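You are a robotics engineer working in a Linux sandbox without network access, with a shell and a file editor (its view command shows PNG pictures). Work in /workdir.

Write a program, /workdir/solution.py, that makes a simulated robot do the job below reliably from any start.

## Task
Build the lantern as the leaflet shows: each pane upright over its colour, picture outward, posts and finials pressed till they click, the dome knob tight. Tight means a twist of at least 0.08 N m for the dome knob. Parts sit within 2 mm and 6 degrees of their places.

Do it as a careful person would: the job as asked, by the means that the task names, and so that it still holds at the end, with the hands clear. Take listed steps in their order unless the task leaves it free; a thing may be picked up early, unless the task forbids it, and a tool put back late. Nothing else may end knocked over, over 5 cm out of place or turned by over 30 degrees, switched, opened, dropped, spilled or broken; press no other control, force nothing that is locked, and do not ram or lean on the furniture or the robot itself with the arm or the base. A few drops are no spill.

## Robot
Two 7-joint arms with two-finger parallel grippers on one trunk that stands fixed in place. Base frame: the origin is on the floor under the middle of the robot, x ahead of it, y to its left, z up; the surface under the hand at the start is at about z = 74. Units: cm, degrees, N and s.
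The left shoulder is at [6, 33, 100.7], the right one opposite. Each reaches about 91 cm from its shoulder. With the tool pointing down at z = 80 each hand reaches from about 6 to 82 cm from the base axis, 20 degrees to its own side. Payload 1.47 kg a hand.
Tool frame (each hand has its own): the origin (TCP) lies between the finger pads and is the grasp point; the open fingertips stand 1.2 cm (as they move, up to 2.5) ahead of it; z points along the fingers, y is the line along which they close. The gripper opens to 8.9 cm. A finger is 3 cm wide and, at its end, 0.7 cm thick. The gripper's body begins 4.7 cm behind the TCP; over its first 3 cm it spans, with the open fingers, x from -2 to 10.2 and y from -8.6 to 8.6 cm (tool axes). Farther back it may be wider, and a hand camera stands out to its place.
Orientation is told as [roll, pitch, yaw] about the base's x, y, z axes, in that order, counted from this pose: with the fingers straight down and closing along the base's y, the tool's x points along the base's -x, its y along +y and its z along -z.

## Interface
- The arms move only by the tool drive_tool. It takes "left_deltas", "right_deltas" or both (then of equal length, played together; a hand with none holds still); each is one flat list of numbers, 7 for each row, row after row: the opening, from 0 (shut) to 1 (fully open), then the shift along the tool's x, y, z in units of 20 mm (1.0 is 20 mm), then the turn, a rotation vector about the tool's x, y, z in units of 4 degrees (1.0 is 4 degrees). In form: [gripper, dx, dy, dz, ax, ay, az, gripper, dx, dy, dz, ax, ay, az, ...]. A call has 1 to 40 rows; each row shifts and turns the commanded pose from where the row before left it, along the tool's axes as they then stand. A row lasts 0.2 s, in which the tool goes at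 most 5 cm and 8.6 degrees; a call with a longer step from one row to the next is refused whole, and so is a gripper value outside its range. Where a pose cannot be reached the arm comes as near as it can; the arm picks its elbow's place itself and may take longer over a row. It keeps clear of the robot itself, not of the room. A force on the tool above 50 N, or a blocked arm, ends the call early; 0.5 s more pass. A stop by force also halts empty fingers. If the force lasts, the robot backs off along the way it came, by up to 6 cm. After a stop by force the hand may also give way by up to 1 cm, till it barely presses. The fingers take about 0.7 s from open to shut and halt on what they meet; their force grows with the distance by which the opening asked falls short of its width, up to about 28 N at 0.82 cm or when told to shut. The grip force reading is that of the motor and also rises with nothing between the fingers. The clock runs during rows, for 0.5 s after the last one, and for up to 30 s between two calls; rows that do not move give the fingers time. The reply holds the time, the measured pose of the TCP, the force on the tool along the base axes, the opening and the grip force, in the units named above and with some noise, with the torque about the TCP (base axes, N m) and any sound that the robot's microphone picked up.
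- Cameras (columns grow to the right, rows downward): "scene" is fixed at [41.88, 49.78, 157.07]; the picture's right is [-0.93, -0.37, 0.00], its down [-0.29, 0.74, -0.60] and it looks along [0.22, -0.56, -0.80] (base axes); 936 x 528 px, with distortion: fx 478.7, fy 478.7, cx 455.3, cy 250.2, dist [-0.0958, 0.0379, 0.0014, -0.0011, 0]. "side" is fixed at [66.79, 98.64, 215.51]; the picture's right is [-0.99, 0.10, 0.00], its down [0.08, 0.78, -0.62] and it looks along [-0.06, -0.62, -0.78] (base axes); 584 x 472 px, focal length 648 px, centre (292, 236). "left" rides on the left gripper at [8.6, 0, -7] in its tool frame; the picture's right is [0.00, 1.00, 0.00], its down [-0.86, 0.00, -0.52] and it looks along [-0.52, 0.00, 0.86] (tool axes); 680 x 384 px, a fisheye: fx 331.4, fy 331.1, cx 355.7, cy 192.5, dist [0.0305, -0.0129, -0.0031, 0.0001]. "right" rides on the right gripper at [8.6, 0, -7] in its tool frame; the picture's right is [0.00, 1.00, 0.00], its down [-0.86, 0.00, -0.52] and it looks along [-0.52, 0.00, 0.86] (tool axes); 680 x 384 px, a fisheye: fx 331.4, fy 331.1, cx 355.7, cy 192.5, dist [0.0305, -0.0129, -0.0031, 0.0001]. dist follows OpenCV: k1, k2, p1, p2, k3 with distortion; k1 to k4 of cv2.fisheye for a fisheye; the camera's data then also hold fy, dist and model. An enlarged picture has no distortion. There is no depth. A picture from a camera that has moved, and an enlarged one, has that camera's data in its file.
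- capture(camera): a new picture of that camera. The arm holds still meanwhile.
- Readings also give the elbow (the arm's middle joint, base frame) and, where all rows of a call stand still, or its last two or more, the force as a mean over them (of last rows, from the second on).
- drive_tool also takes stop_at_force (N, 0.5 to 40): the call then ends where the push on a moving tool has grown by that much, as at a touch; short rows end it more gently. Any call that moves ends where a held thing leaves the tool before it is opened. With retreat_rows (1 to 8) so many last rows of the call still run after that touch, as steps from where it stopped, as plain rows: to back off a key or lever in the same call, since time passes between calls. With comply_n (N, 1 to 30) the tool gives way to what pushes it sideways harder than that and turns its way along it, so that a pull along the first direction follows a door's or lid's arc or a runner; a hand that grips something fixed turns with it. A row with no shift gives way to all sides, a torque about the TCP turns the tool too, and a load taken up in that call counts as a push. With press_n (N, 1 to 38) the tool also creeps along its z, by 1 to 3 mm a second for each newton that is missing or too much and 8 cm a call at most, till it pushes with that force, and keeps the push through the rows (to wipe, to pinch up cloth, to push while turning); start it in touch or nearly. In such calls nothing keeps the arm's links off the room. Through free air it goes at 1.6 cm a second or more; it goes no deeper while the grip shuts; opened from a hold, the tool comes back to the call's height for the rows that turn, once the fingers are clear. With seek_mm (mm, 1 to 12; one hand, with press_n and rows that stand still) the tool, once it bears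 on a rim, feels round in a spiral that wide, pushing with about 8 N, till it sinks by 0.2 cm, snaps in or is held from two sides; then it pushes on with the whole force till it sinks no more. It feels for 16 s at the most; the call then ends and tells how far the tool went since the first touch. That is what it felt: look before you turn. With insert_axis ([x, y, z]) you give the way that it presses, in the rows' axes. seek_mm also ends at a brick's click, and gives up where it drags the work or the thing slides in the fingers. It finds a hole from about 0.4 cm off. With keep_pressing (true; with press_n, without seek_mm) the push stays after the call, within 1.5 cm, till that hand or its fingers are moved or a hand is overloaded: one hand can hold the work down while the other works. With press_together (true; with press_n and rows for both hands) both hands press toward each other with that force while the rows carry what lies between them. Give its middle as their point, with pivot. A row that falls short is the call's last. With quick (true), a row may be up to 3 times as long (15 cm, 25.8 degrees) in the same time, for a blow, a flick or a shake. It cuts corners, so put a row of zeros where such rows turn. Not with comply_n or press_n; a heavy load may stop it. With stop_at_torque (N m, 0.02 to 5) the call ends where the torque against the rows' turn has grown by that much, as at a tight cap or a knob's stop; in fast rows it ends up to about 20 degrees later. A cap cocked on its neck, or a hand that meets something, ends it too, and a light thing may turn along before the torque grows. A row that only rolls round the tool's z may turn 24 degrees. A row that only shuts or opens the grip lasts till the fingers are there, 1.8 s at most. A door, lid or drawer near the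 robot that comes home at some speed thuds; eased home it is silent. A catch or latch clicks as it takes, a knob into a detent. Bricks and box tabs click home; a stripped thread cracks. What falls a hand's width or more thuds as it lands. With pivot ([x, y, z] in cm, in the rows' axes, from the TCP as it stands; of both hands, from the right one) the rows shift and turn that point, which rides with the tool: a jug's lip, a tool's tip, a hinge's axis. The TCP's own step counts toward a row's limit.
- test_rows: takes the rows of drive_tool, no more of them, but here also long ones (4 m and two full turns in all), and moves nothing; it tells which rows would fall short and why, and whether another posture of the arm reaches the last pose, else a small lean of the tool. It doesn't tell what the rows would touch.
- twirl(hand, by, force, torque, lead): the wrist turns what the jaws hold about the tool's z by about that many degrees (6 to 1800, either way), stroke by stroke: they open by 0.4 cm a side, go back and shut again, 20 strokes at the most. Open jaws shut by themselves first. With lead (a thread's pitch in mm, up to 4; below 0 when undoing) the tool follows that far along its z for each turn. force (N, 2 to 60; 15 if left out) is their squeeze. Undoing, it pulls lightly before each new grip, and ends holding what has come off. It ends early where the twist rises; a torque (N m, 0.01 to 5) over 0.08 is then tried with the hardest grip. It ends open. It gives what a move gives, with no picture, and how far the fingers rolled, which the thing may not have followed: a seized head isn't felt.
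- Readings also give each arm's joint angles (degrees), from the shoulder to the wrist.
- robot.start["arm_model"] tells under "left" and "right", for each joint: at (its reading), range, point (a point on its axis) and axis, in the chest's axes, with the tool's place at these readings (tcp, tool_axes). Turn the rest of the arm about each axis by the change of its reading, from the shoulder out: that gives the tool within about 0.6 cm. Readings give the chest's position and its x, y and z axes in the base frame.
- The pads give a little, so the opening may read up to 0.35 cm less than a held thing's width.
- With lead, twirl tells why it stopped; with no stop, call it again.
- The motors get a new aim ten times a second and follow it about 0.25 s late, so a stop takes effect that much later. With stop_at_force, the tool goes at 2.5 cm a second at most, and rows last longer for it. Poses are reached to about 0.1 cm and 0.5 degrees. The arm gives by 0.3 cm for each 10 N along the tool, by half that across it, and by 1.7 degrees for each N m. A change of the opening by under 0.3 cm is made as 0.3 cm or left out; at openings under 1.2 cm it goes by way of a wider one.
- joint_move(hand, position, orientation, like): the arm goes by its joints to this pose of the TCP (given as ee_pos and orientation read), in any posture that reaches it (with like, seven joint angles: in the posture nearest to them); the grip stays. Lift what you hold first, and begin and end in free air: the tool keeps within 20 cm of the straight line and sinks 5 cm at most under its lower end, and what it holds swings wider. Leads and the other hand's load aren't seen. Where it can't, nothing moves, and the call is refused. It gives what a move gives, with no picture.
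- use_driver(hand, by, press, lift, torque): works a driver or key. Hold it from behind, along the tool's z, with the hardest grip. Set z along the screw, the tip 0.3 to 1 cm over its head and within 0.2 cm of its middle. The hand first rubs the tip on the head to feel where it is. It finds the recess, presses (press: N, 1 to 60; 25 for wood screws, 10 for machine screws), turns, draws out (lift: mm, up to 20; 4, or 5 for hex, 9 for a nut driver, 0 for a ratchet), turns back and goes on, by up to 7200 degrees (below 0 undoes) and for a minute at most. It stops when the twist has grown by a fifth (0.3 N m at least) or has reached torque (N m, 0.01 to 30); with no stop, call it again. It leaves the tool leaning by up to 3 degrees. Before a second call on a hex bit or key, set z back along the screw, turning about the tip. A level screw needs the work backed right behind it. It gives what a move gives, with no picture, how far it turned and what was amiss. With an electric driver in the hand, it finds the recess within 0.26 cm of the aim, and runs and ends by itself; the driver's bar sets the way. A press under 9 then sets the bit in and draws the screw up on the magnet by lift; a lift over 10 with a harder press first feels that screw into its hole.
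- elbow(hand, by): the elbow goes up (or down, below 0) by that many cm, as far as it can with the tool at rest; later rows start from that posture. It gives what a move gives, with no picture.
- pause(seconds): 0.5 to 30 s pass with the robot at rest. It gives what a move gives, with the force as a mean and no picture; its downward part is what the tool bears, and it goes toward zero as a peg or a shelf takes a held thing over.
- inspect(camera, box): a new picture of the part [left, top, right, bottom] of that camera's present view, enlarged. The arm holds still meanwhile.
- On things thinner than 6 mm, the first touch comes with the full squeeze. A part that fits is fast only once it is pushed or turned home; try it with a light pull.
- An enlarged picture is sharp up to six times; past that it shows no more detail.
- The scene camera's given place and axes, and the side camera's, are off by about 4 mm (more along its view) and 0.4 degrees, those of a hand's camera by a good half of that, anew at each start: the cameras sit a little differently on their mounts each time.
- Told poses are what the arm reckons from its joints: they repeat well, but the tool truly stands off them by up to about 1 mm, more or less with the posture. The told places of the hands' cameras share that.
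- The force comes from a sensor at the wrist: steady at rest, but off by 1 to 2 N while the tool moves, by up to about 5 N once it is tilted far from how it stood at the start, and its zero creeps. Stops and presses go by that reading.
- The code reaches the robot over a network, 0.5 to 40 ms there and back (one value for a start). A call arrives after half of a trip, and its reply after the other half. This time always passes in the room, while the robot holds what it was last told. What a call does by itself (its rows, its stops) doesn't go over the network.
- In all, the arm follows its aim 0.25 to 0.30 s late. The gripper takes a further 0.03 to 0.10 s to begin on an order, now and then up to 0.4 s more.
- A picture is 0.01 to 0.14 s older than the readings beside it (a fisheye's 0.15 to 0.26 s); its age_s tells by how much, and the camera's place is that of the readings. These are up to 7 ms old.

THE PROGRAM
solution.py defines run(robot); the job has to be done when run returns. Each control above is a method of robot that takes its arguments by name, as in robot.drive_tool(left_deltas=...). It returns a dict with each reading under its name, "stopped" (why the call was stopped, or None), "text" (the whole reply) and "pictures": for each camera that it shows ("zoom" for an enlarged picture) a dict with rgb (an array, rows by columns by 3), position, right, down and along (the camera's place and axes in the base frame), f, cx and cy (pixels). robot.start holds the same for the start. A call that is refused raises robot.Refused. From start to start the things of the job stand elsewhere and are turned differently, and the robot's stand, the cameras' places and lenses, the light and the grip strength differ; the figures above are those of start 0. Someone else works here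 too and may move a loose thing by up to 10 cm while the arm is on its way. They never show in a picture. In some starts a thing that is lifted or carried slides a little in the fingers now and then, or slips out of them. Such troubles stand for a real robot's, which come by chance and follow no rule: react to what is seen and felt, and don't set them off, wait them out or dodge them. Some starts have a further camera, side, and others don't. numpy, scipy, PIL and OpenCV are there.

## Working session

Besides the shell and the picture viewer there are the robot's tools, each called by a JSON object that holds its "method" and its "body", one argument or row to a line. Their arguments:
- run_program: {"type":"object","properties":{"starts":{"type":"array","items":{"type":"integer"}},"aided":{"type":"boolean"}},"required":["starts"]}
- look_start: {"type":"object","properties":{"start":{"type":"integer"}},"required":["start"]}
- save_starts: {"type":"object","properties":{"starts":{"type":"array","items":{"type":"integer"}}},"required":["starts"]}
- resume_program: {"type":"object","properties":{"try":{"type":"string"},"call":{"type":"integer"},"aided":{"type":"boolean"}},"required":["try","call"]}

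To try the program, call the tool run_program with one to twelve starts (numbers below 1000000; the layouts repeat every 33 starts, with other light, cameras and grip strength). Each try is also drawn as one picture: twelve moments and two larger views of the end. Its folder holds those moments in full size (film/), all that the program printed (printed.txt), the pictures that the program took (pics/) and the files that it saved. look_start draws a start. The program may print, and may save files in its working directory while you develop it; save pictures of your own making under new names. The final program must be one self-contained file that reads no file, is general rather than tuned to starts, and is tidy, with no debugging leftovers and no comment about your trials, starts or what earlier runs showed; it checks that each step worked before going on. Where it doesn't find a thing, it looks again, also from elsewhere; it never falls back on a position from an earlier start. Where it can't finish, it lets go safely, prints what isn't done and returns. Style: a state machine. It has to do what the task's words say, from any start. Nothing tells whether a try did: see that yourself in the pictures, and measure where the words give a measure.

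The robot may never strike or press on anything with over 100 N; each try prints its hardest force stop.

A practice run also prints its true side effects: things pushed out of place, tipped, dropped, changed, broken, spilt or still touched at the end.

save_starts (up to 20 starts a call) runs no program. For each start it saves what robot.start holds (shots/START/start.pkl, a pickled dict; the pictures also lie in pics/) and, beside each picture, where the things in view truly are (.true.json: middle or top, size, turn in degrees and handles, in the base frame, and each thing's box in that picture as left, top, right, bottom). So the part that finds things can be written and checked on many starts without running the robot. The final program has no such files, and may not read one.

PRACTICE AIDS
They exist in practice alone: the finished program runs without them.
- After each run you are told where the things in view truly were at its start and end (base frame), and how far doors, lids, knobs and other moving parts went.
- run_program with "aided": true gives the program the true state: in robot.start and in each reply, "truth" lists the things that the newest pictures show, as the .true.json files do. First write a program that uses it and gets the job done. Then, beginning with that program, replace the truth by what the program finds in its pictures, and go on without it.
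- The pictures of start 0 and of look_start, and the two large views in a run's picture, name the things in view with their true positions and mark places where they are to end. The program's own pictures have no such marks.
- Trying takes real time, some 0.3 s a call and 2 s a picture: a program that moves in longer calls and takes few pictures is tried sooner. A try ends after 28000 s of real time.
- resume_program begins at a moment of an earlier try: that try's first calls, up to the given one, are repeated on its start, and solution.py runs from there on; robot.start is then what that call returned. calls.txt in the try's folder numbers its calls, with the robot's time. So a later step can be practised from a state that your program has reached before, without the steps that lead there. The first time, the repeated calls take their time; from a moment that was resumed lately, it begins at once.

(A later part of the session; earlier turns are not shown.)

```bash
cd /workdir; ls dev dev/src dev/exp; wc -l dev/src/*; cat dev/build.py; cat dev/exp/*.py | head -300
```

```text
dev:
build.py
calib2.pkl
core.py
droptest.py
edit.py
exp
lib0.py
montage.py
off.py
phys.py
pic.py
plantest.py
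showdrop.py
src
src_024
src_026
truth.py
why.py

dev/exp:
calib.py
dbg.py
drop.py
edge.py
gather.py
geom.py
limit.py
phys1.py
phys2.py
phys3.py
phys4.py
phys5.py
resume.py
surveyonly.py
t1.py
trace.py

dev/src:
00_head.py
10_arm.py
20_view.py
30_shapes.py
40_fit.py
45_search.py
50_bench.py
60_pilot.py
65_plan.py
70_builder.py
   176 dev/src/00_head.py
   288 dev/src/10_arm.py
   140 dev/src/20_view.py
   210 dev/src/30_shapes.py
   106 dev/src/40_fit.py
   207 dev/src/45_search.py
   326 dev/src/50_bench.py
   182 dev/src/60_pilot.py
   410 dev/src/65_plan.py
   387 dev/src/70_builder.py
  2432 total
"""python3 dev/build.py [experiment.py]: joins dev/src/*.py (and an experiment) into solution.py"""
import glob, sys
text=''.join(open(f).read() for f in sorted(glob.glob('/workdir/dev/src/*.py')))
open('/workdir/dev/core.py','w').write(text)
for extra in sys.argv[1:]:
    text+='\n\n'+open(extra).read()
open('/workdir/solution.py','w').write(text.rstrip()+'\n')
compile(text,'solution.py','exec')
def run(robot):
    link=Link(robot); L,R=Hand(link,'left'),Hand(link,'right')
    T={t['name']:t for t in robot.start['truth']}
    b=np.array(T['green pane']['centre'])+[11.2,-16.3,0]; b[2]=76.8
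    print(b)
    corners=b+np.array([[-6.2,-6.2,0],[6.2,6.2,0],[-6.2,6.2,0],[6.2,-6.2,0]])
    go(R,down(0,(40,-55,104)))
    for h in (L,R):
        views=[]
        for yaw,tilt,d in ((0,(0,0,0),27),(60,(0,0,0),27),(120,(0,0,0),27),(180,(0,0,0),27),(180,(0,-30,0),26),(180,(0,-30,0),34),(240,(0,0,0),27),(300,(0,0,0),27),(0,(0,-15,0),30),(90,(20,-20,0),30),(270,(-20,-20,0),30)):
            g=looking(b,d,down(yaw,(0,0,0),tilt)[:3,:3])
            if h.chain.slack(g)<2 or g[2,3]<89.5: print('skip',yaw,tilt,h.chain.slack(g),g[2,3]); continue
            go(h,g,rest=4)
            v=zoom(h,corners,0.5); v.joints=h.joints; views.append(v)
            print(h.name,yaw,tilt,h.joints,h.chain.slack(g),(inv(v.tool)@v.told)[:3,3])
        keep(f'calib_{h.name}',views,base=b)
        go(h,down(90*h.side,(40,50*h.side,104)))
    go(L,down(-90,(45,12,100))); L.grip(2.5)
    go(R,frame(axes(X,spin(X*-31)@Y),(45,-12,97)))
    a=snap(R); print(L.pose,R.pose)
    go(L,down(0,(45,12,100))); c=snap(R)
    L.grip(8.9); d=snap(R); L.grip(0); e=snap(R)
    keep('grip',[a,c,d,e])
import pickle, os
np.set_printoptions(precision=3,suppress=True,linewidth=200)
def keep(name,views,**extra):
    os.makedirs('keep',exist_ok=True)
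    pickle.dump({'views':[dict(data=v.picture,tool=v.tool,hand=v.hand.name,mount=v.hand.mount,gain=v.hand.gain,opening=getattr(v,'width',None),tag=getattr(v,'tag',None)) for v in views],**extra},open(f'keep/{name}.pkl','wb'))
def to(h,goal,rest=3):
    poses=blend(h.pose,goal); f=h.follow(poses[2::3]+poses[-1:])
    if f is not None and abs(f[-1,6])>185: poses=blend(h.pose,goal,-360.0*np.sign(f[-1,6])*h.chain.roll_sense)
    r=h.drive(poses,rest=rest)
    e=inv(goal)@h.pose
    if r or norm(e[:3,3])>0.25 or norm(spin_of(e[:3,:3]))>1.0: print('  !!',h.name,r,e[:3,3],spin_of(e[:3,:3]),h.joints)
def down(yaw,p,tilt=(0,0,0)):
    return frame(spin(tilt)@spin(Z*yaw)@TOOL_DOWN,p)
def looking_(target,dist,R):
    T=frame(R); c=T@LENS
    return moved(T,np.asarray(target,float)-c[:3,2]*dist-c[:3,3])
def cam_at(p,R): return frame(R,np.array(p,float)-R@LENS[:3,3])
# practice only: lets go of parts on purpose, to exercise the recovery
PLANS=[{'tea light':(1,2),'post':(.5,1)},{'post':(.8,1)},{'post':(.8,1)},{'pane':(.8,1)},{'pane':(.8,1)},{'pane':(.8,1)},{'pane':(.8,1)},{'pane':(.6,1),'roof':(1,1)},
       {'roof':(1,2),'dome knob':(1,1)},{'finial':(.7,1),'dome knob':(1,1)},{'finial':(.7,1),'dome knob':(1,1)},{'tea light':(1,1),'roof':(1,1),'finial':(.5,1)}]
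if os.path.exists('/tmp/slot/plans'): PLANS=eval(open('/tmp/slot/plans').read())
G.slot=0
for G.slot in range(100):
    try: os.mkdir(f'/tmp/slot/{G.slot}'); break
    except FileExistsError: pass
    except OSError: G.slot=int(time.time()*1000)%12; break
G.plan=PLANS[G.slot%len(PLANS)]; G.dice=np.random.default_rng(int(time.time()*1000)%100000); G.dropped=collections.Counter()
log('SLOT',G.slot,G.plan)
_follow2=Pilot.follow
def follow(p,h,way):
    part=h.part
    if part and G.state=='join' and part.shape.name in G.plan:
        chance,times=G.plan[part.shape.name]
        if G.dropped[part]<times:
            G.dropped[part]+=1
            if G.dice.random()<chance:
                k=int(len(way)*G.dice.uniform(0.25 if G.dice.random()<.6 else .7,1.0)); poses=[h.pose,*way,*way[-1:]*3][:k+3]
                h.parked=False
                if len(poses)>40: h.drive(poses[1:-30],rest=0); poses=poses[-31:]
                (key,rows),=h.rows(poses).items()
                for j in (-14,-7): rows[j]=min(1,(h.width+1.0)/8.9)
                h.part=None; h.link.call('drive_tool',**{key:rows}); part.pose=h.pose@h.hold
                log(f'DROP {part.shape.name} row {k}/{len(way)}',(part.middle-p.bench.base.pose[:3,3]).round(1))
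                h.opening=0.0; h.drive([],rest=3)
                raise Trouble(f'the {part.shape.name} slipped out of the fingers')
    _follow2(p,h,way)
Pilot.follow=follow
wrapm(Hand,'swing',lambda r,dt,h,g,q: log('   SWING',h.name,h.joints.round(0),h.pose[:3,3].round(1)))
def _stop(b,name):
    if name!='choose' and name!='recover': return False
    later=[p for s in b.bench.steps for p in s if p.seat is None or not p.fast]
    return b.failures>=5 or time.time()-G.t0>4200 or not any(p.shape.name in G.plan for p in later)
G.stop=_stop
def truth_of(b,name):
    b.link.call('capture',camera='scene'); r=b.link.call('capture',camera='left')
    return [t for t in r['truth'] if t['name']==name]
def experiment(b):
    B,P,pl=b.bench,b.pilot,b.planner; G.b=b
    b.survey(); pane=B.panes['green']
    b.job=pl.joining(pane); b.pick(); h=b.job.hand
    obst=boxes_of(B.known(pane))
    spots=[(clearance(turned(a,s)@column(5.5,6,0,5)[None],obst)-0.02*norm(s-(45,5,75)),a,s) for a in (0,90) for s in apply(B.mat.pose,[(x,y,0.8) for x in range(-11,12) for y in range(-20,29)])]
    c,a,s=max(spots,key=lambda x:x[0]); log('spot',c,a,s)
    goal=turned(a+180,s+Z*1.0)@turned(0,(4.95,0,0))@frame(spin(Y*-30))
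    if not P.fly(h,goal@inv(h.hold)):
        goal=turned(a,s+Z*1.0)@turned(0,(4.95,0,0))@frame(spin(Y*-30)); P.travel(h,goal@inv(h.hold))
    h.tare(); h.feel_down(1.5,1.5); h.part=None; h.grip(8.9); h.drive(blend(h.pose,backed(h.pose,7)),rest=4); h.shift(Z*6)
    pane.pose=frame(spin(arc(goal[:3,2],unit(flat(goal[:3,2]))))@goal[:3,:3],(*goal[:2,3],B.mat_top+0.15))
    log('truth',truth_of(b,'green pane'),pane.middle)
    views=list(itertools.islice(P.close_views(pane,3.0),2))
    log('support',best_fit(pane,[(pane.pose,(0.1,1,1,8,1,1))],views,B.blockers(pane)),pane.middle,pane.tilt)
    log('truth',truth_of(b,'green pane'))
    up=np.sign(pane.pose[2,0])
    for waist in (4.5,):
        tool=frame(axes(pane.pose[:3,1],-Z),apply(pane.pose,Z*waist)); 
        if tool[:3,0]@pane.pose[:3,2]>0: tool=tool@turned(180)
        tool[2,3]=B.mat_top+fingertip(8.9); h.opening=8.9
        P.travel(h,backed(tool,6)); v=zoom(h,pane.corners,1.5); p0=pane.pose; log(B.fit_loose(pane,v)); tool=moved(tool,flat(pane.middle-apply(p0,PANE.middle)))
        h.settle(backed(tool,0.7)); zoom(h,pane.corners,1.5); h.tare(); h.feel_down(1.2,2.0); log('z',h.pose[2,3]-tool[2,3]); h.ease(); log('z',h.pose[2,3]-tool[2,3],h.force)
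        h.grip(0.0); log('grip force',h.reading('gripper_force')); zoom(h,pane.corners,1.5)
        h.shift(Z*3,step=0.6); log(h.width,h.force,truth_of(b,'green pane'))
        h.shift(Z*12,step=1.5); log(h.width,truth_of(b,'green pane'))
        t=h.pose
        for r in ((-45,0,0),(0,-45,0),(0,0,0)):
            h.drive(blend(h.pose,frame(spin(r)@t[:3,:3],t[:3,3])),rest=4); log(r,h.width,h.pose[:3,3],truth_of(b,'green pane')); zoom(P.other(h),apply(h.pose,rectangle(8,8)),2)
def run(robot):
    try: experiment(Builder(robot))
    except Exception: log(traceback.format_exc())
    finally: save()
def run(robot):
    link=Link(robot); L,R=Hand(link,'left'),Hand(link,'right')
    T={t['name']:t for t in robot.start['truth']}
    b=np.array(T['green pane']['centre'])+[11.2,-16.3,0] if 'green pane' in T else np.array(T['blue pane']['centre'])+[-4.8,-16.3,0]; b[2]=76.8
    views=[]
    def add(v,tag):
        v.tag=tag; v.width=v.hand.width if v.hand else None; views.append(v)
    def park(h): to(h,down(30*h.side,(36,46*h.side,104)))
    for k in ('scene','side'):
        if k in robot.start['pictures']: add(View(robot.start['pictures'][k]),k)
    L.opening=R.opening=0
    corners=b+np.array([[-6.2,-6.2,0],[6.2,6.2,0],[-6.2,6.2,0],[6.2,-6.2,0]])
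    park(L)
    for h,shots in ((R,((0,-8,(27,-24,117)),(180,-28,(52,-24,118)),(180,-28,(52,-2,118)))),(L,((0,-8,(27,2,117)),(0,-8,(27,26,117)),(180,-28,(52,22,118))))):
        for yaw,pitch,p in shots:
            to(h,cam_at(p,down(yaw,(0,0,0),(0,pitch,0))[:3,:3]),4); add(snap(h),'wide')
        for yaw,tilt,d in ((180,(0,-30,0),25),(90*h.side,(0,-15,0),27),(0,(0,0,0),27),(-90*h.side,(0,-15,0),27)):
            g=looking_(b,d,down(yaw,(0,0,0),tilt)[:3,:3]); to(h,g,4); add(zoom(h,corners,0.5),'calib')
        if h is R:
            c=np.array([b[0]+10,b[1]-18.9,76.3]); ends=[c,c+Z*10]
            tilt=(0,-20 if b[0]>56 else 0,0)
            g=down(180,c+Z*9.5,tilt); h.opening=3.0
            to(h,moved(g,Z*14)); to(h,moved(g,Z*6),4); add(zoom(h,ends,2),'post_hover')
            to(h,g); h.grip(0); h.shift(Z*13,rest=4); add(zoom(h,[e+Z*13 for e in ends],2),'post_held')
            to(h,moved(g,(b+[4.7,4.7,11])-c)); to(h,moved(g,(b+[4.7,4.7,2.5])-c),4); add(zoom(h,[*corners,apply(h.pose,[0,0,0])],1),'post_over'); add(snap(h),'post_over_wide')
            to(h,moved(g,Z*13)); to(h,moved(g,Z*1.5)); h.settle(moved(g,Z*1.5)); h.shift(-Z*1.5,0.2,stop_at_force=5); h.grip(3.0); h.shift(Z*14)
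        else:
            c=np.array([b[0]-11.1,b[1]+16.3,75.4]); ends=[c+[0,s*4.25,z] for s in(-1,1) for z in(0,9.9)]
            h.opening=2.0; g=down(90,c+Z*9.2)
            to(h,moved(g,[-9,0,13])); to(h,moved(g,[-9,0,8]),4); add(zoom(h,ends,1),'pane_look')
            to(h,moved(g,Z*5.5),4); add(zoom(h,ends,1),'pane_hover')
            to(h,g); h.grip(0); h.shift(Z*12,rest=4); add(zoom(h,[e+Z*12 for e in ends],1),'pane_held'); add(snap(h),'pane_held_wide')
            h.shift(-Z*12,0.5,stop_at_force=5); h.grip(2.0); h.shift(Z*14)
        h.opening=0; park(h)
    keep('gather',views,base=b,truth=robot.start['truth'])
def run(robot):
    link=Link(robot); L,R=Hand(link,'left'),Hand(link,'right')
    L.mount=nudged(np.eye(4),np.array([-0.18,-0.126,0.17,-0.082,-0.05,0.126])); R.mount=nudged(np.eye(4),np.array([0.105,-0.089,0.15,-0.037,-0.07,0.101]))
    V=[]
    S=np.array([45,-14,104.])
    go(L,down(0,(40,20,104)))
    go(L,looking(S,32,axes(X,-Y)@LENS[:3,:3].T))
    print(L.pose@LENS)
    def shot(size,c=None,n=1):
        c=R.pose[:3,3] if c is None else c
        v=zoom(L,c,size); v.joints=R.pose; V.append(v)
    go(R,down(0,S)); shot(16,S+[0,0,8]); R.grip(2.5)
    go(R,down(90,S)); shot(16,S+[0,0,8]); shot(6); R.grip(8.9); shot(16,S+[0,0,8])
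    # post
    R.opening=3.2
    go(R,down(90,(64,-17.7,95))); go(R,down(90,(64,-17.7,86.3-2.5+2.5))); say('grip',R,R.grip(0)); say('lift',R,line(R,Z*8))
    go(R,down(90,S+[0,0,5])); shot(6.5,S+[0,0,-0.5]); shot(1.8,S+[0,0,-5]); V.append(snap(R))
    go(R,down(90,(64,-17.7,94.3))); say('back',R,line(R,-Z*7.9)); R.grip(3.2); line(R,Z*8)
    # roof
    R.opening=6
    go(R,down(90,(52,-30.2,92))); V.append(zoom(R,(52,-30.2,77),8)); go(R,down(90,(52,-30.2,78.3+2.4))); say('grip',R,R.grip(0)); say('lift',R,line(R,Z*15))
    go(R,down(90,S+[0,0,3])); shot(8,S); V.append(snap(R))
    go(R,down(90,S+[0,0,3],(60,0,0))); shot(8,apply(R.pose,(0,0,4)))
    go(R,down(90,(52,-30.2,95.7))); say('back',R,line(R,-Z*14.95)); R.grip(6); line(R,Z*15)
    for c,sz in (((65.9,3.5,76.6),3),((63.7,-1.2,75.7),2)):
        for yaw in (170,):
            go(R,looking(c,24,down(yaw,(0,0,0),(0,-25,0))[:3,:3])); V.append(zoom(R,c,sz))
    keep('geom',V)
G.stop=lambda b,name: b.failures>=3
def run(robot):
    link=Link(robot); L,R=Hand(link,'left'),Hand(link,'right')
    b=np.array([54,-4,76.8])
    go(R,down(90,(45,-35,100)))
    L.opening=5.4
    go(L,down(90,(65.9,3.5,95))); go(L,down(90,(65.9,3.5,76.05+2.4))); say('tea grip',L,L.grip(0)); line(L,Z*6,2)
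    go(L,down(90,b+[0,0,5])); say('tea down',L,line(L,-Z*3,0.3,stop_at_force=3)); say('rel',L,L.grip(4.8)); line(L,Z*12,3)
    go(L,down(90,(45,35,100)))
    spots=[(4.7,4.7),(4.7,-4.7),(-4.7,4.7),(-4.7,-4.7)]
    for k,y in enumerate((-17.7,-22.9,-28.1,-33.3)):
        R.opening=3.2
        tilt=(0,-25,0) if k in(0,1) else (0,0,0)
        g=down(180,(64,y,85.8),tilt)
        go(R,moved(g,Z*10)); go(R,g); say('grip',R,R.grip(0)); line(R,Z*13,2)
        s=b+[*spots[k],0]+([0,0,0],[0.1,0,0],[0,0.15,0],[-0.2,0,0])[k]
        go(R,down(180,s+[0,0,10.4+13],tilt) if False else down(180,[s[0],s[1],98.8],tilt)); go(R,down(180,s+[0,0,10.4+0.5],tilt))
        for j in range(10):
            r=line(R,-Z*0.2,0.1); say('  d',R,r)
            if R.force[2]>35 or 'click' in r['text']: break
        print(r['text'].split('\n')[-4:])
        R.grip(3.2); line(R,Z*8,2)
    go(R,down(90,(45,-35,100)))
def to(h,goal,rest=3):
    h.aim=h.pose; return go(h,goal,rest)
def descend(h,total,step,limit,tag='  d'):
    for j in range(int(round(total/step))):
        r=line(h,-Z*step,min(step,0.5)); print(tag,h.pose[:3,3],h.force,h.reading('ft_torque'),r.get('heard',''),r['stopped'] or '')
        if h.force[2]>limit or r.get('heard'): return r
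def short(tag,h,r): print(tag,h.pose[:3,3],h.force,h.reading('finger_gap'),r.get('heard',''),(r['stopped'] or '')[:40])

def slide(L,z):
    for _ in range(4):
        short('slide',L,line(L,Z*(z-0.3-L.aim[2,3]),0.25 if L.pose[2,3]>95 else 0.5,stop_at_force=3))
        if L.pose[2,3]<z+0.3 or L.force[2]>2: break
def run(robot):
    link=Link(robot); L,R=Hand(link,'left'),Hand(link,'right')
    b=np.array([53.95,-3.95,76.8])
    L.opening=0; slide(L,86.2); L.grip(2.6); line(L,Z*10,2)
    for name,src,turn,dst,off in (('red',(43,22.7),0,(-4.7,0),(0,0)),('yellow',(59,22.7),90,(0,-4.7),(0,0))):
        L.opening=2.6
        g=down(90,(src[0]-0.1,src[1],85.3-0.5))
        to(L,moved(g,Z*15)); to(L,moved(g,Z*4)); to(L,g); short(name+' grip',L,L.grip(0)); line(L,Z*13.5,2)
        p=b+[dst[0]+off[0],dst[1]+off[1],9.9-0.5]
        to(L,down(90+turn,p+Z*12)); to(L,down(90+turn,p+Z*11)); to(L,down(90+turn,p+Z*10.4))
        slide(L,p[2])
        if L.pose[2,3]>87: return
        L.grip(2.6); line(L,Z*10,2)
    to(L,down(90,(45,40,100)))
    R.opening=5.5
    g=down(180,(52,-30.2,80.7)); to(R,moved(g,Z*10)); to(R,moved(g,Z*3)); to(R,g); short('roof',R,R.grip(0)); line(R,Z*14,2)
    p=b+[0,0,86.0-76.8+80.7-74.8]
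    to(R,down(180,p+Z*3)); to(R,down(180,p+Z*1.4))
    descend(R,1.8,0.2,6)
    R.grip(5.5); line(R,Z*8,2)
    to(R,down(90,(45,-30,100)))

def blob(v,c,z):
    a=np.arange(-3,3,0.02); G=np.stack([*np.meshgrid(c[0]+a,c[1]+a,indexing='ij'),np.full((len(a),len(a)),z)],-1)
    im=sample(v.rgb,v.pixels(G)).astype(float); r,g,b=np.moveaxis(im,-1,0)
    m=((r>g)&(g>1.5*b)&(r>50)).astype(np.uint8)
    m=cv2.morphologyEx(m,cv2.MORPH_CLOSE,np.ones((15,15),np.uint8))
    n,lab,st,cen=cv2.connectedComponentsWithStats(m)
    k=1+np.argmin([norm(cen[i]-len(a)/2)+1000*(st[i,4]<2000) for i in range(1,n)])
    P=G[lab==k]; m0=P.mean(0); e=np.linalg.svd(P-m0,full_matrices=False)[2][0]
    if (((P-m0)@e)**3).mean()<0: e=-e
    return m0,e,((P-m0)@e).min(),((P-m0)@e).max()
def run(robot):
    link=Link(robot); L,R=Hand(link,'left'),Hand(link,'right')
    R.mount=nudged(np.eye(4),np.array((0.105,-0.089,0.15,-0.037,-0.07,0.101)))
    views=[]
    for c,r,hb,spot in (((39.2,-19.2),0.9,1.35,(52,-24)),((43.4,-18.4),1.4,1.85,(47,-27)),((37.6,-3.1),0.9,1.35,(54,-31))):
        c=np.array([*c,74.8+r])
        R.opening=2*r+1.4
        g=looking(c,24,down(180,(0,0,0),(0,-31,0))[:3,:3])
        to(R,frame(R.pose[:3,:3],[*R.pose[:2,3],95])); to(R,frame(g[:3,:3],[*g[:2,3],95])); to(R,g,4); v=zoom(R,c,3); views.append(v)
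        m,e,lo,hi=blob(v,c,c[2]); print('blob',m,heading(e),lo,hi)
        bulge=m+e*(lo+hb)
        Rg=axes(np.cross(-Z,e),-Z); contact=np.array([-0.6,0,2.5-(r-0.12)])
        g=frame(Rg,bulge-Rg@contact)
        to(R,frame(g[:3,:3],[*g[:2,3],95])); to(R,moved(g,Z*2)); to(R,g); short('grip',R,R.grip(0)); line(R,Z*8,2)
        R.drive([],rest=3); views.append(snap(R)); views.append(zoom(R,apply(R.pose,contact),3))
        d=level(75); lean=69; z=np.sin(np.radians(lean))*d-np.cos(np.radians(lean))*Z
        Rs=axes(np.cross(z,Z),z); t=np.radians(90-lean)
        s=frame(Rs,np.array([*spot,74.8+hb*np.cos(t)+0.92*r*np.sin(t)])-Rs@contact)
        to(R,moved(s,Z*8)); print(R.joints,R.chain.forward(R.joints)[1][3:]); to(R,moved(s,Z*0.6))
        short('down',R,line(R,-Z*1.0,0.1,stop_at_force=2))
        R.grip(2*r+1.0); views.append(zoom(R,apply(R.pose,contact),3)); line(R,Z*10,2)
        print([(t['name'],t['centre'],t['tilt']) for t in link.call('capture',camera='right')['truth'] if 'fin' in t['name'] or 'knob' in t['name']])
        to(R,down(180,(45,-28,95)))
    keep('stand',views)
def run(robot):
    link=Link(robot); L,R=Hand(link,'left'),Hand(link,'right')
    R.mount=nudged(np.eye(4),np.array((0.105,-0.089,0.15,-0.037,-0.07,0.101)))
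    views=[]; b=np.array([53.93,-3.96,0])
    for c,s,off in (((51.8,-24.5),(-4.7,-4.7),(0,0)),((53.9,-31.5),(4.7,-4.7),(0.15,0))):
        R.opening=3.2
        g=down(180,(*c,77.6)); to(R,moved(g,Z*17)); to(R,moved(g,Z*4),4); views.append(zoom(R,[*c,76],3)); to(R,g); short('grip',R,R.grip(0)); line(R,Z*17,2)
        p=b+[s[0]+off[0],s[1]+off[1],90.2]
        to(R,down(180,p+Z*3),4); views.append(zoom(R,apply(R.pose,[0,0,3]),4)); to(R,down(180,p+Z*1.1))
        descend(R,3.4,0.2,32)
        R.grip(3.2); line(R,Z*5,2)
    R.opening=4.2
    g=down(180,(46.9,-27.7,77.9)); to(R,moved(g,Z*18)); to(R,moved(g,Z*4),4); views.append(zoom(R,[46.9,-27.7,76.5],3)); to(R,g); short('grip',R,R.grip(0)); line(R,Z*19,2)
    p=b+[0,0,93.7]
    to(R,down(180,p+Z*3),4); views.append(zoom(R,apply(R.pose,[0,0,3]),4)); to(R,down(180,p+Z*1.3))
    descend(R,1.6,0.2,4)
    keep('top',views)
def show(link,*names):
    print([(t['name'],t['centre'],t['yaw'],t['tilt']) for t in link.call('capture',camera='right')['truth'] if any(n in t['name'] for n in names) and t['centre'][2]>85])
def run(robot):
    link=Link(robot); L,R=Hand(link,'left'),Hand(link,'right')
    for k in range(3):
        r=link.call('twirl',hand='right',by=1080,force=15,torque=0.12,lead=1.0); say('tw',R,r); show(link,'knob','roof')
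        if r['fingers rolled']<1000: break
    R.opening=4.3; R.aim=R.pose; line(R,Z*5,2); R.opening=0
    for p,kw in (((49.5,-8.8),dict(comply_n=2)),((58.9,-8.7),{})):
        p=np.array([*p,90.4+2.43])
        to(R,down(180,p+Z*5)); to(R,down(180,p+Z*0.3))
        for f in (10,15,20,25,30,35):
            r=R.drive([],rest=6,press_n=f,**kw); short(f'press {f}',R,r)
            if r.get('heard'): break
        line(R,Z*6,2); show(link,'fin','roof')
# practice only: takes the bench from an earlier trace; /tmp/resume holds: folder call until [failures]
_folder,_call,_until,*_rest=open('/tmp/resume').read().split(); _call=int(_call)
```

```bash
cd /workdir; cat dev/src/70_builder.py
```

```text
# ---------------------------------------------------------------------------------------------
# The state machine
# ---------------------------------------------------------------------------------------------

PATIENCE = 14  # failures in a row after which the job is given up
FUMBLES = 3  # failures with a part in the hand after which it is set down
DETOURS = 8  # how often a part may be set down or held out before that counts as a failure
TOUCH = 4.0  # N with which a part is felt into its place
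DRAG = 5.0  # N with which the fingertips bear on a part that they slide along
PRESS = 45.0  # N up to which a post or a finial is pressed till it clicks
TWIST = 0.12  # N m to which the knob is tightened
SEARCH = [(0, 0), (-0.14, 0), (0.14, 0), (0, 0.14), (0, -0.14), (-0.26, 0), (0.26, 0), (0, 0.26),
          (0, -0.26)]


class State(Enum):
    SURVEY = auto()
    CHOOSE = auto()
    PICK = auto()
    SET_DOWN = auto()
    OFFER = auto()
    DRAG = auto()
    JOIN = auto()
    VERIFY = auto()
    FASTEN = auto()
    CHECK = auto()
    RECOVER = auto()
    FINISH = auto()
    DONE = auto()


class Builder:
    """Each state is a method of the same name that returns the next state or raises Trouble."""

    def __init__(self, robot):
        self.link = Link(robot)
        self.bench = Bench()
        self.pilot = Pilot(self.link, self.bench)
        self.planner = Planner(self.pilot, self.bench)
        self.job = None
        self.calibrated = False
        self.failures = self.fumbles = self.presses = 0
        self.detours = collections.Counter()
        self.silent = []

    def run(self):
        state = State.SURVEY
        while state is not State.DONE:
            self.planner.doubt = 0.5 * self.failures
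            try:
                state = getattr(self, state.name.lower())()
            except Trouble as trouble:
                print(f"{state.name.lower()}: {trouble}")
                self.failures += 1
                self.fumbles = self.fumbles + 1 if self.pilot.holder else 0
                state = State.RECOVER if self.failures < PATIENCE else State.FINISH

    def survey(self):
        """Looks over the whole table, after a failure from other places, and finds every thing."""
        bench, pilot = self.bench, self.pilot
        shift = self.planner.dice.uniform(-1, 1, 3) * (3, 6, 2) * min(self.failures, 1)
        views = {hand: pilot.overview(hand, shift) for hand in pilot.hands}
        if not all(views.values()):
            raise Trouble("a hand cannot get to where it sees the table")
        if not self.calibrated:
            self.calibrate(views)
        missing = bench.survey(sum(views.values(), []))
        if missing and self.failures < 2:
            raise Trouble(f"the {missing[0].shape.name} is not to be seen")
        return State.CHOOSE

    def calibrate(self, views):
        """Finds each camera's colour cast, and how it sits on its mount, by views of the base."""
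        bench, base = self.bench, self.bench.base
        for hand in views:
            hand.gain = white_balance(views[hand])
        bench.find_bearings(Chart(sum(views.values(), [])))
        for hand in reversed(views):
            self.pilot.park(self.pilot.other(hand))
            hand.opening, hand.mount = 0.0, np.eye(4)
            pictures = views[hand] + self.pilot.circle_round(hand, base)
            if refine([base], pictures, NO_BOXES, base.pose, (0.3, 0.3, 0.08, 0.3, 0.3, 1.5),
                      (0.2, 0.2, 0.3, 0.4, 0.4, 0.4)) < GOOD_FIT:
                raise Trouble("the base is not where it was")
        bench.set_height(base.pose[2, 3])
        self.calibrated = True

    def choose(self):
        """Takes up the next step of the leaflet and plans it."""
        bench, planner, holder = self.bench, self.planner, self.pilot.holder
        for hand in self.pilot.hands:
            if hand.bent_back:
                self.pilot.park(hand)
        if not all(part.fast for part in bench.members):
            return State.FASTEN
        if not bench.step:
            return State.CHECK
        for part in [holder.part] if holder else self.candidates():
            if not holder and (part.shape.profile or part.fallen or self.failures):
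                bench.find_again(part, list(itertools.islice(self.pilot.close_views(part, 5.0), 2)))
                if self.adopt(part):
                    return State.CHOOSE
            self.job = planner.next_job(part, self.fumbles >= FUMBLES)
            if self.job:
                ready = self.job.hand.part or self.job.aim is Aim.DRAG
                return State[self.job.aim.name] if ready else State.PICK
            self.detours[part] += part not in bench.step
        raise Trouble(f"the {bench.step[0].shape.name} is not to be seen or not to be gripped")

    def candidates(self):
        """The parts to take next: any that is in the lantern's way, then those of the step, then
        those that are close to one of these. Before the posts, small parts that the lantern would
        hem in are taken to a better place."""
        bench, planner = self.bench, self.planner
        loose = [part for part in bench.known(*bench.members) if part.shape.looks]
        movable = [part for part in loose if self.detours[part] < 2]
        early = [part for part in loose if clearance(part.boxes, bench.finished.boxes) < 0.3]
        if bench.step == bench.posts:
            early += [part for part in movable if part.shape.profile and planner.hemmed_in(part, part)]
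        wanted = sorted({*early, *loose} & {*early, *bench.step}, key=lambda part: (
            part not in early, part.lies, norm(flat(part.middle))
            + 20 * planner.doubt * planner.dice.random()))
        gaps = {part: clearance(part.boxes, boxes_of(wanted)) for part in movable if part not in wanted}
        return wanted + sorted((part for part in gaps if gaps[part] < 2.9), key=gaps.get)

    def adopt(self, part):
        """Counts a part as built in if it has come to rest in a seat."""
        bench, how = self.bench, HANDLING[part.shape.name]
        for seat in itertools.chain(*bench.free_seats(part)) if part in bench.step else ():
            pose = bench.seat_pose(seat)
            if is_at(part, moved(pose, Z * how.rest * (not part.fast)), 0.3, 4):
                part.seat, part.pose = seat, pose
                return True
        return False

    def pick(self):
        """Looks at the part from just before it, grips it, and lifts it free or takes it over."""
        bench, pilot, giver = self.bench, self.pilot, self.pilot.holder
        hand, part, grasp = self.job.hand, self.job.part, self.job.grasp
        hand.opening = grasp.opening
        pilot.follow(hand, self.job.way)
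        if giver:
            bench.fit_held(giver, pilot.both_views(giver, part.corners))
        elif not bench.fit_loose(part, [zoom(hand, part.corners, 1.5)]):
            raise Trouble(f"the {part.shape.name} is not where it was")
        lift = self.planner.lift(part)
        self.approach(hand, part.pose @ inv(grasp.hold))
        if grasp.flush:
            hand.feel_down(0.6, 1.5)
            hand.ease()
        hand.grip(0.0)
        least = min(grasp.least, grasp.width)
        if not max(least - 0.4, least / 2) < hand.width < grasp.width + 0.3:
            hand.let_go(grasp.opening, APPROACH)
            raise Trouble(f"the fingers did not close well on the {part.shape.name}")
        hand.part, hand.hold, hand.held_width = part, inv(hand.pose) @ part.pose, hand.width
        part.fast = not HANDLING[part.shape.name].fastened
        if giver:
            giver.let_go(giver.width + 1.6, APPROACH + 4)
        elif hand.shift(Z * lift, step=0.6):
            raise Trouble(f"the {part.shape.name} does not come free")
        return State[self.job.aim.name]

    @staticmethod
    def approach(hand, tool):
        """Brings the open fingers around a part."""
        hand.settle(backed(tool, APPROACH - 0.5), 0.06)
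        hand.tare()
        hand.drive(blend(hand.pose, tool, shift=0.5), stop_at_force=8)
        if norm(hand.pose[:3, 3] - tool[:3, 3]) > 0.3:
            hand.let_go(hand.opening, APPROACH)
            raise Trouble("the fingers met something on their way")
        hand.ease()

    def carry(self):
        """Takes the part over its goal."""
        low, high = self.job.heights
        self.pilot.travel(self.job.hand, self.over_goal(high), leeway(self.over_goal(low)))

    def over_goal(self, height):
        """The tool's pose with the part that it holds so high over its goal."""
        job = self.job
        goal = job.goal if job.seat is None else self.bench.seat_pose(job.seat)
        return moved(goal, Z * height) @ inv(job.hand.hold)

    def release(self):
        hand = self.job.hand
        hand.ease()
        hand.let_go(max(self.job.grasp.opening, hand.width + 1.0), APPROACH)
        self.fumbles = 0

    def count_detour(self):
        self.detours[self.job.part] += 1
        if self.detours[self.job.part] > DETOURS:
            raise Trouble(f"the {self.job.part.shape.name} does not get to where it can be built in")

    def set_down(self):
        """Sets the part down by touch. One that is set on its foot tips upright."""
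        hand, part, goal = self.job.hand, self.job.part, self.job.goal
        self.carry()
        if part.shape is PANE and not part.lies:
            self.bench.fit_held(hand, self.pilot.both_views(hand, part.corners))
            self.feel_in(1.6, 0.8)
        else:
            hand.tare()
            hand.feel_down(self.job.heights[1] - 0.8, TOUCH + 2, step=1.0)
            hand.ease()
            hand.tare()
        hand.feel_down(hand.pose[2, 3] - self.over_goal(-0.4)[2, 3], 1.5)
        if hand.pose[2, 3] - self.over_goal(0.0)[2, 3] > 1.5:
            raise Trouble(f"something is in the way of the {part.shape.name}")
        self.release()
        part.pose = levelled(goal, self.bench.mat_top) if part.shape.profile and not part.lies else goal
        self.count_detour()
        return State.CHOOSE

    def offer(self):
        """Holds the part out for the other hand, and looks how it sits and which way round."""
        hand, part = self.job.hand, self.job.part
        self.carry()
        self.bench.fit_held(hand, self.pilot.both_views(hand, part.corners))
        self.count_detour()
        return State.CHOOSE

    def drag(self):
        """Sets the shut fingertips on the part and slides it along."""
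        hand, part = self.job.hand, self.job.part
        hand.opening = 0.0
        self.pilot.follow(hand, self.job.way)
        tool = part.pose @ inv(self.job.grasp.hold)
        hand.drive(blend(hand.pose, moved(tool, Z * 1.2), shift=0.5), stop_at_force=8)
        hand.tare()
        hand.feel_down(3.5, 2.0, step=0.2)
        way = blend(hand.pose, moved(hand.pose, (self.job.goal - part.pose)[:3, 3]), shift=0.35)
        hand.drive(way, press_n=DRAG, insert_axis=(-tool[2, :3]).tolist(), stop_at_force=15)
        hand.drive(blend(hand.pose, backed(hand.pose, APPROACH), shift=1.2))
        part.pose = self.job.goal
        self.count_detour()
        return State.CHOOSE

    def join(self):
        """Lines the part up over its seat with both hands' cameras, feels it in and lets it go."""
        bench, hand, part = self.bench, self.job.hand, self.job.part
        how = HANDLING[part.shape.name]
        self.carry()
        for look in range(4):
            bench.fit_held(hand, bench.align(*self.pilot.both_views(hand, bench.scene(part))))
            tool = self.over_goal(how.enter + 1.2)
            shift, turn = gap(tool, hand.pose), norm(spin_of(tool[:3, :3].T @ hand.pose[:3, :3]))
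            if shift > 4 or turn > 15:
                raise Trouble(f"the {part.shape.name} has slid in the fingers")
            if look and shift < 0.5 and turn < 3:
                break
            hand.settle(moved(tool, Z * max(0.0, hand.pose[2, 3] - tool[2, 3])), 0.3)
            hand.settle(tool, 0.1)
        self.feel_in(how.enter, how.proof)
        clicks = self.link.clicks
        if how.proof > 1.0:
            hand.feel_down(how.proof - 0.6, TOUCH + 2, step=1.5)
        left = hand.feel_down(hand.pose[2, 3] - self.over_goal(how.rest - 0.8)[2, 3], TOUCH)
        part.fast = part.fast or self.link.clicks > clicks
        if left < 0.04:
            raise Trouble(f"the {part.shape.name} does not meet its seat")
        self.release()
        return State.VERIFY

    def feel_in(self, enter, proof):
        """Lowers the part from over the height at which it enters to that at which it surely is
        in, both counted from its goal. If it is stopped, it tries a little aside."""
        hand, start = self.job.hand, self.over_goal(enter + 0.3)
        across = start[:3, 1]
        for along, aside in SEARCH:
            hand.settle(moved(start, along * np.cross(across, Z) + aside * across))
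            hand.tare()
            if hand.feel_down(enter + 0.3 - proof, TOUCH) < 0.1:
                return
            hand.ease()
            hand.shift(Z * 0.4)
        raise Trouble(f"the {hand.part.shape.name} does not go in")

    def verify(self):
        """Looks, from several sides if need be, whether the part has stayed in its seat."""
        bench, part, seat = self.bench, self.job.part, self.job.seat
        rest = HANDLING[part.shape.name].rest * (not part.fast)
        views = itertools.chain([zoom(self.job.hand, bench.scene(part))],
                                itertools.islice(self.pilot.close_views(part, 8.0), 3))
        if not any(bench.sits(part, seat, rest, view) for view in views):
            raise Trouble(f"the {part.shape.name} is not in its place")
        part.seat, part.pose = seat, bench.seat_pose(seat)
        self.failures = 0
        return State.CHOOSE

    def fasten(self):
        """Presses a post or a finial home with the fingertips, or screws the knob tight."""
        bench, pilot = self.bench, self.pilot
        part = next(part for part in bench.members if not part.fast)
        screwed = part is bench.knob
        grasps = list(top_grasps(KNOB, [0]) if screwed else pressing_grasps(part.shape))
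        for hand, grasp in self.planner.grips(part, grasps, 0.25):
            pilot.park(pilot.other(hand))
            hand.opening, tool = grasp.opening, part.pose @ inv(grasp.hold)
            if pilot.fly(hand, backed(tool, APPROACH), leeway(tool)):
                break
        else:
            raise Trouble(f"there is no way to fasten the {part.shape.name}")
        if not bench.fit_lantern([zoom(hand, bench.scene(part))]):
            raise Trouble("the lantern is not where it was")
        tool = moved(part.pose, Z * HANDLING[part.shape.name].rest) @ inv(grasp.hold)
        part.fast = self.screw(hand, tool) if screwed else self.press(hand, tool, part)
        hand.drive(blend(hand.pose, backed(hand.pose, APPROACH - 2), shift=1.5))
        if not part.fast:
            part.seat = None
            raise Trouble(f"the {part.shape.name} " + ("is not tight" if screwed else "did not click"))
        self.failures = self.presses = 0
        return State.CHOOSE

    def press(self, hand, tool, part):
        """Tells whether the part is home: it clicked, or has borne the full force three times."""
        hand.settle(moved(tool, Z * 0.5), 0.08)
        hand.tare()
        clicks = self.link.clicks
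        hand.feel_down(2.0, PRESS)
        self.presses += hand.force[2] > 0.8 * PRESS
        hand.ease()
        if self.link.clicks == clicks and self.presses >= 3:
            self.silent.append(part)
        return self.link.clicks > clicks or part in self.silent

    def screw(self, hand, tool):
        self.approach(hand, tool)
        for _ in range(5):
            reply = self.link.call("twirl", hand=hand.name, by=1080, force=15, torque=TWIST, lead=1.0)
            if "rose to the torque" in str(reply["stopped"]):
                return True
        return False

    def check(self):
        """Looks over the finished lantern once more."""
        bench = self.bench
        doubtful = [bench.roof, *bench.finials, bench.knob]
        for view in itertools.islice(self.pilot.close_views(bench.roof, 3.0), 4):
            doubtful = [part for part in doubtful if not bench.sits(part, part.seat, 0.0, view)]
            if not doubtful:
                return State.FINISH
        if bench.roof not in doubtful:
            for part in doubtful:
                part.seat = None
        raise Trouble(f"the {doubtful[0].shape.name} is not in its place")

    def recover(self):
        """Takes the hands clear of everything. With a part in hand, it only looks for the lantern
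        again; else it goes on to look over the whole table."""
        pilot = self.pilot
        for hand in pilot.hands:
            hand.drive([])
            pilot.rise(hand)
        for hand in pilot.hands:
            pilot.park(hand)
        if not pilot.holder:
            return State.SURVEY
        self.bench.find_lantern(Chart([snap(hand) for hand in pilot.hands]))
        return State.CHOOSE

    def finish(self):
        """Lowers a part that is still held, lets go, parks the hands and tells what is not done."""
        bench, pilot = self.bench, self.pilot
        for hand in pilot.hands:
            with contextlib.suppress(Trouble):
                if hand.part:
                    hand.tare()
                    hand.feel_down(heights(hand.part.boxes)[0] - bench.mat_top + 1, TOUCH + 2, step=1.0)
                    hand.let_go(hand.width + 1.6, APPROACH)
        for hand in pilot.hands:
            with contextlib.suppress(Trouble):
                pilot.rise(hand)
                pilot.park(hand)
        undone = [f"{part.shape.name} not {'built in' if part.seat is None else 'fastened'}"
                  for part in itertools.chain(*bench.steps)
                  if part.seat is None or not part.fast or part in self.silent]
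        print("Not done: " + ", ".join(undone) if undone else "The lantern is built.")
        return State.DONE


def run(robot):
    Builder(robot).run()
```

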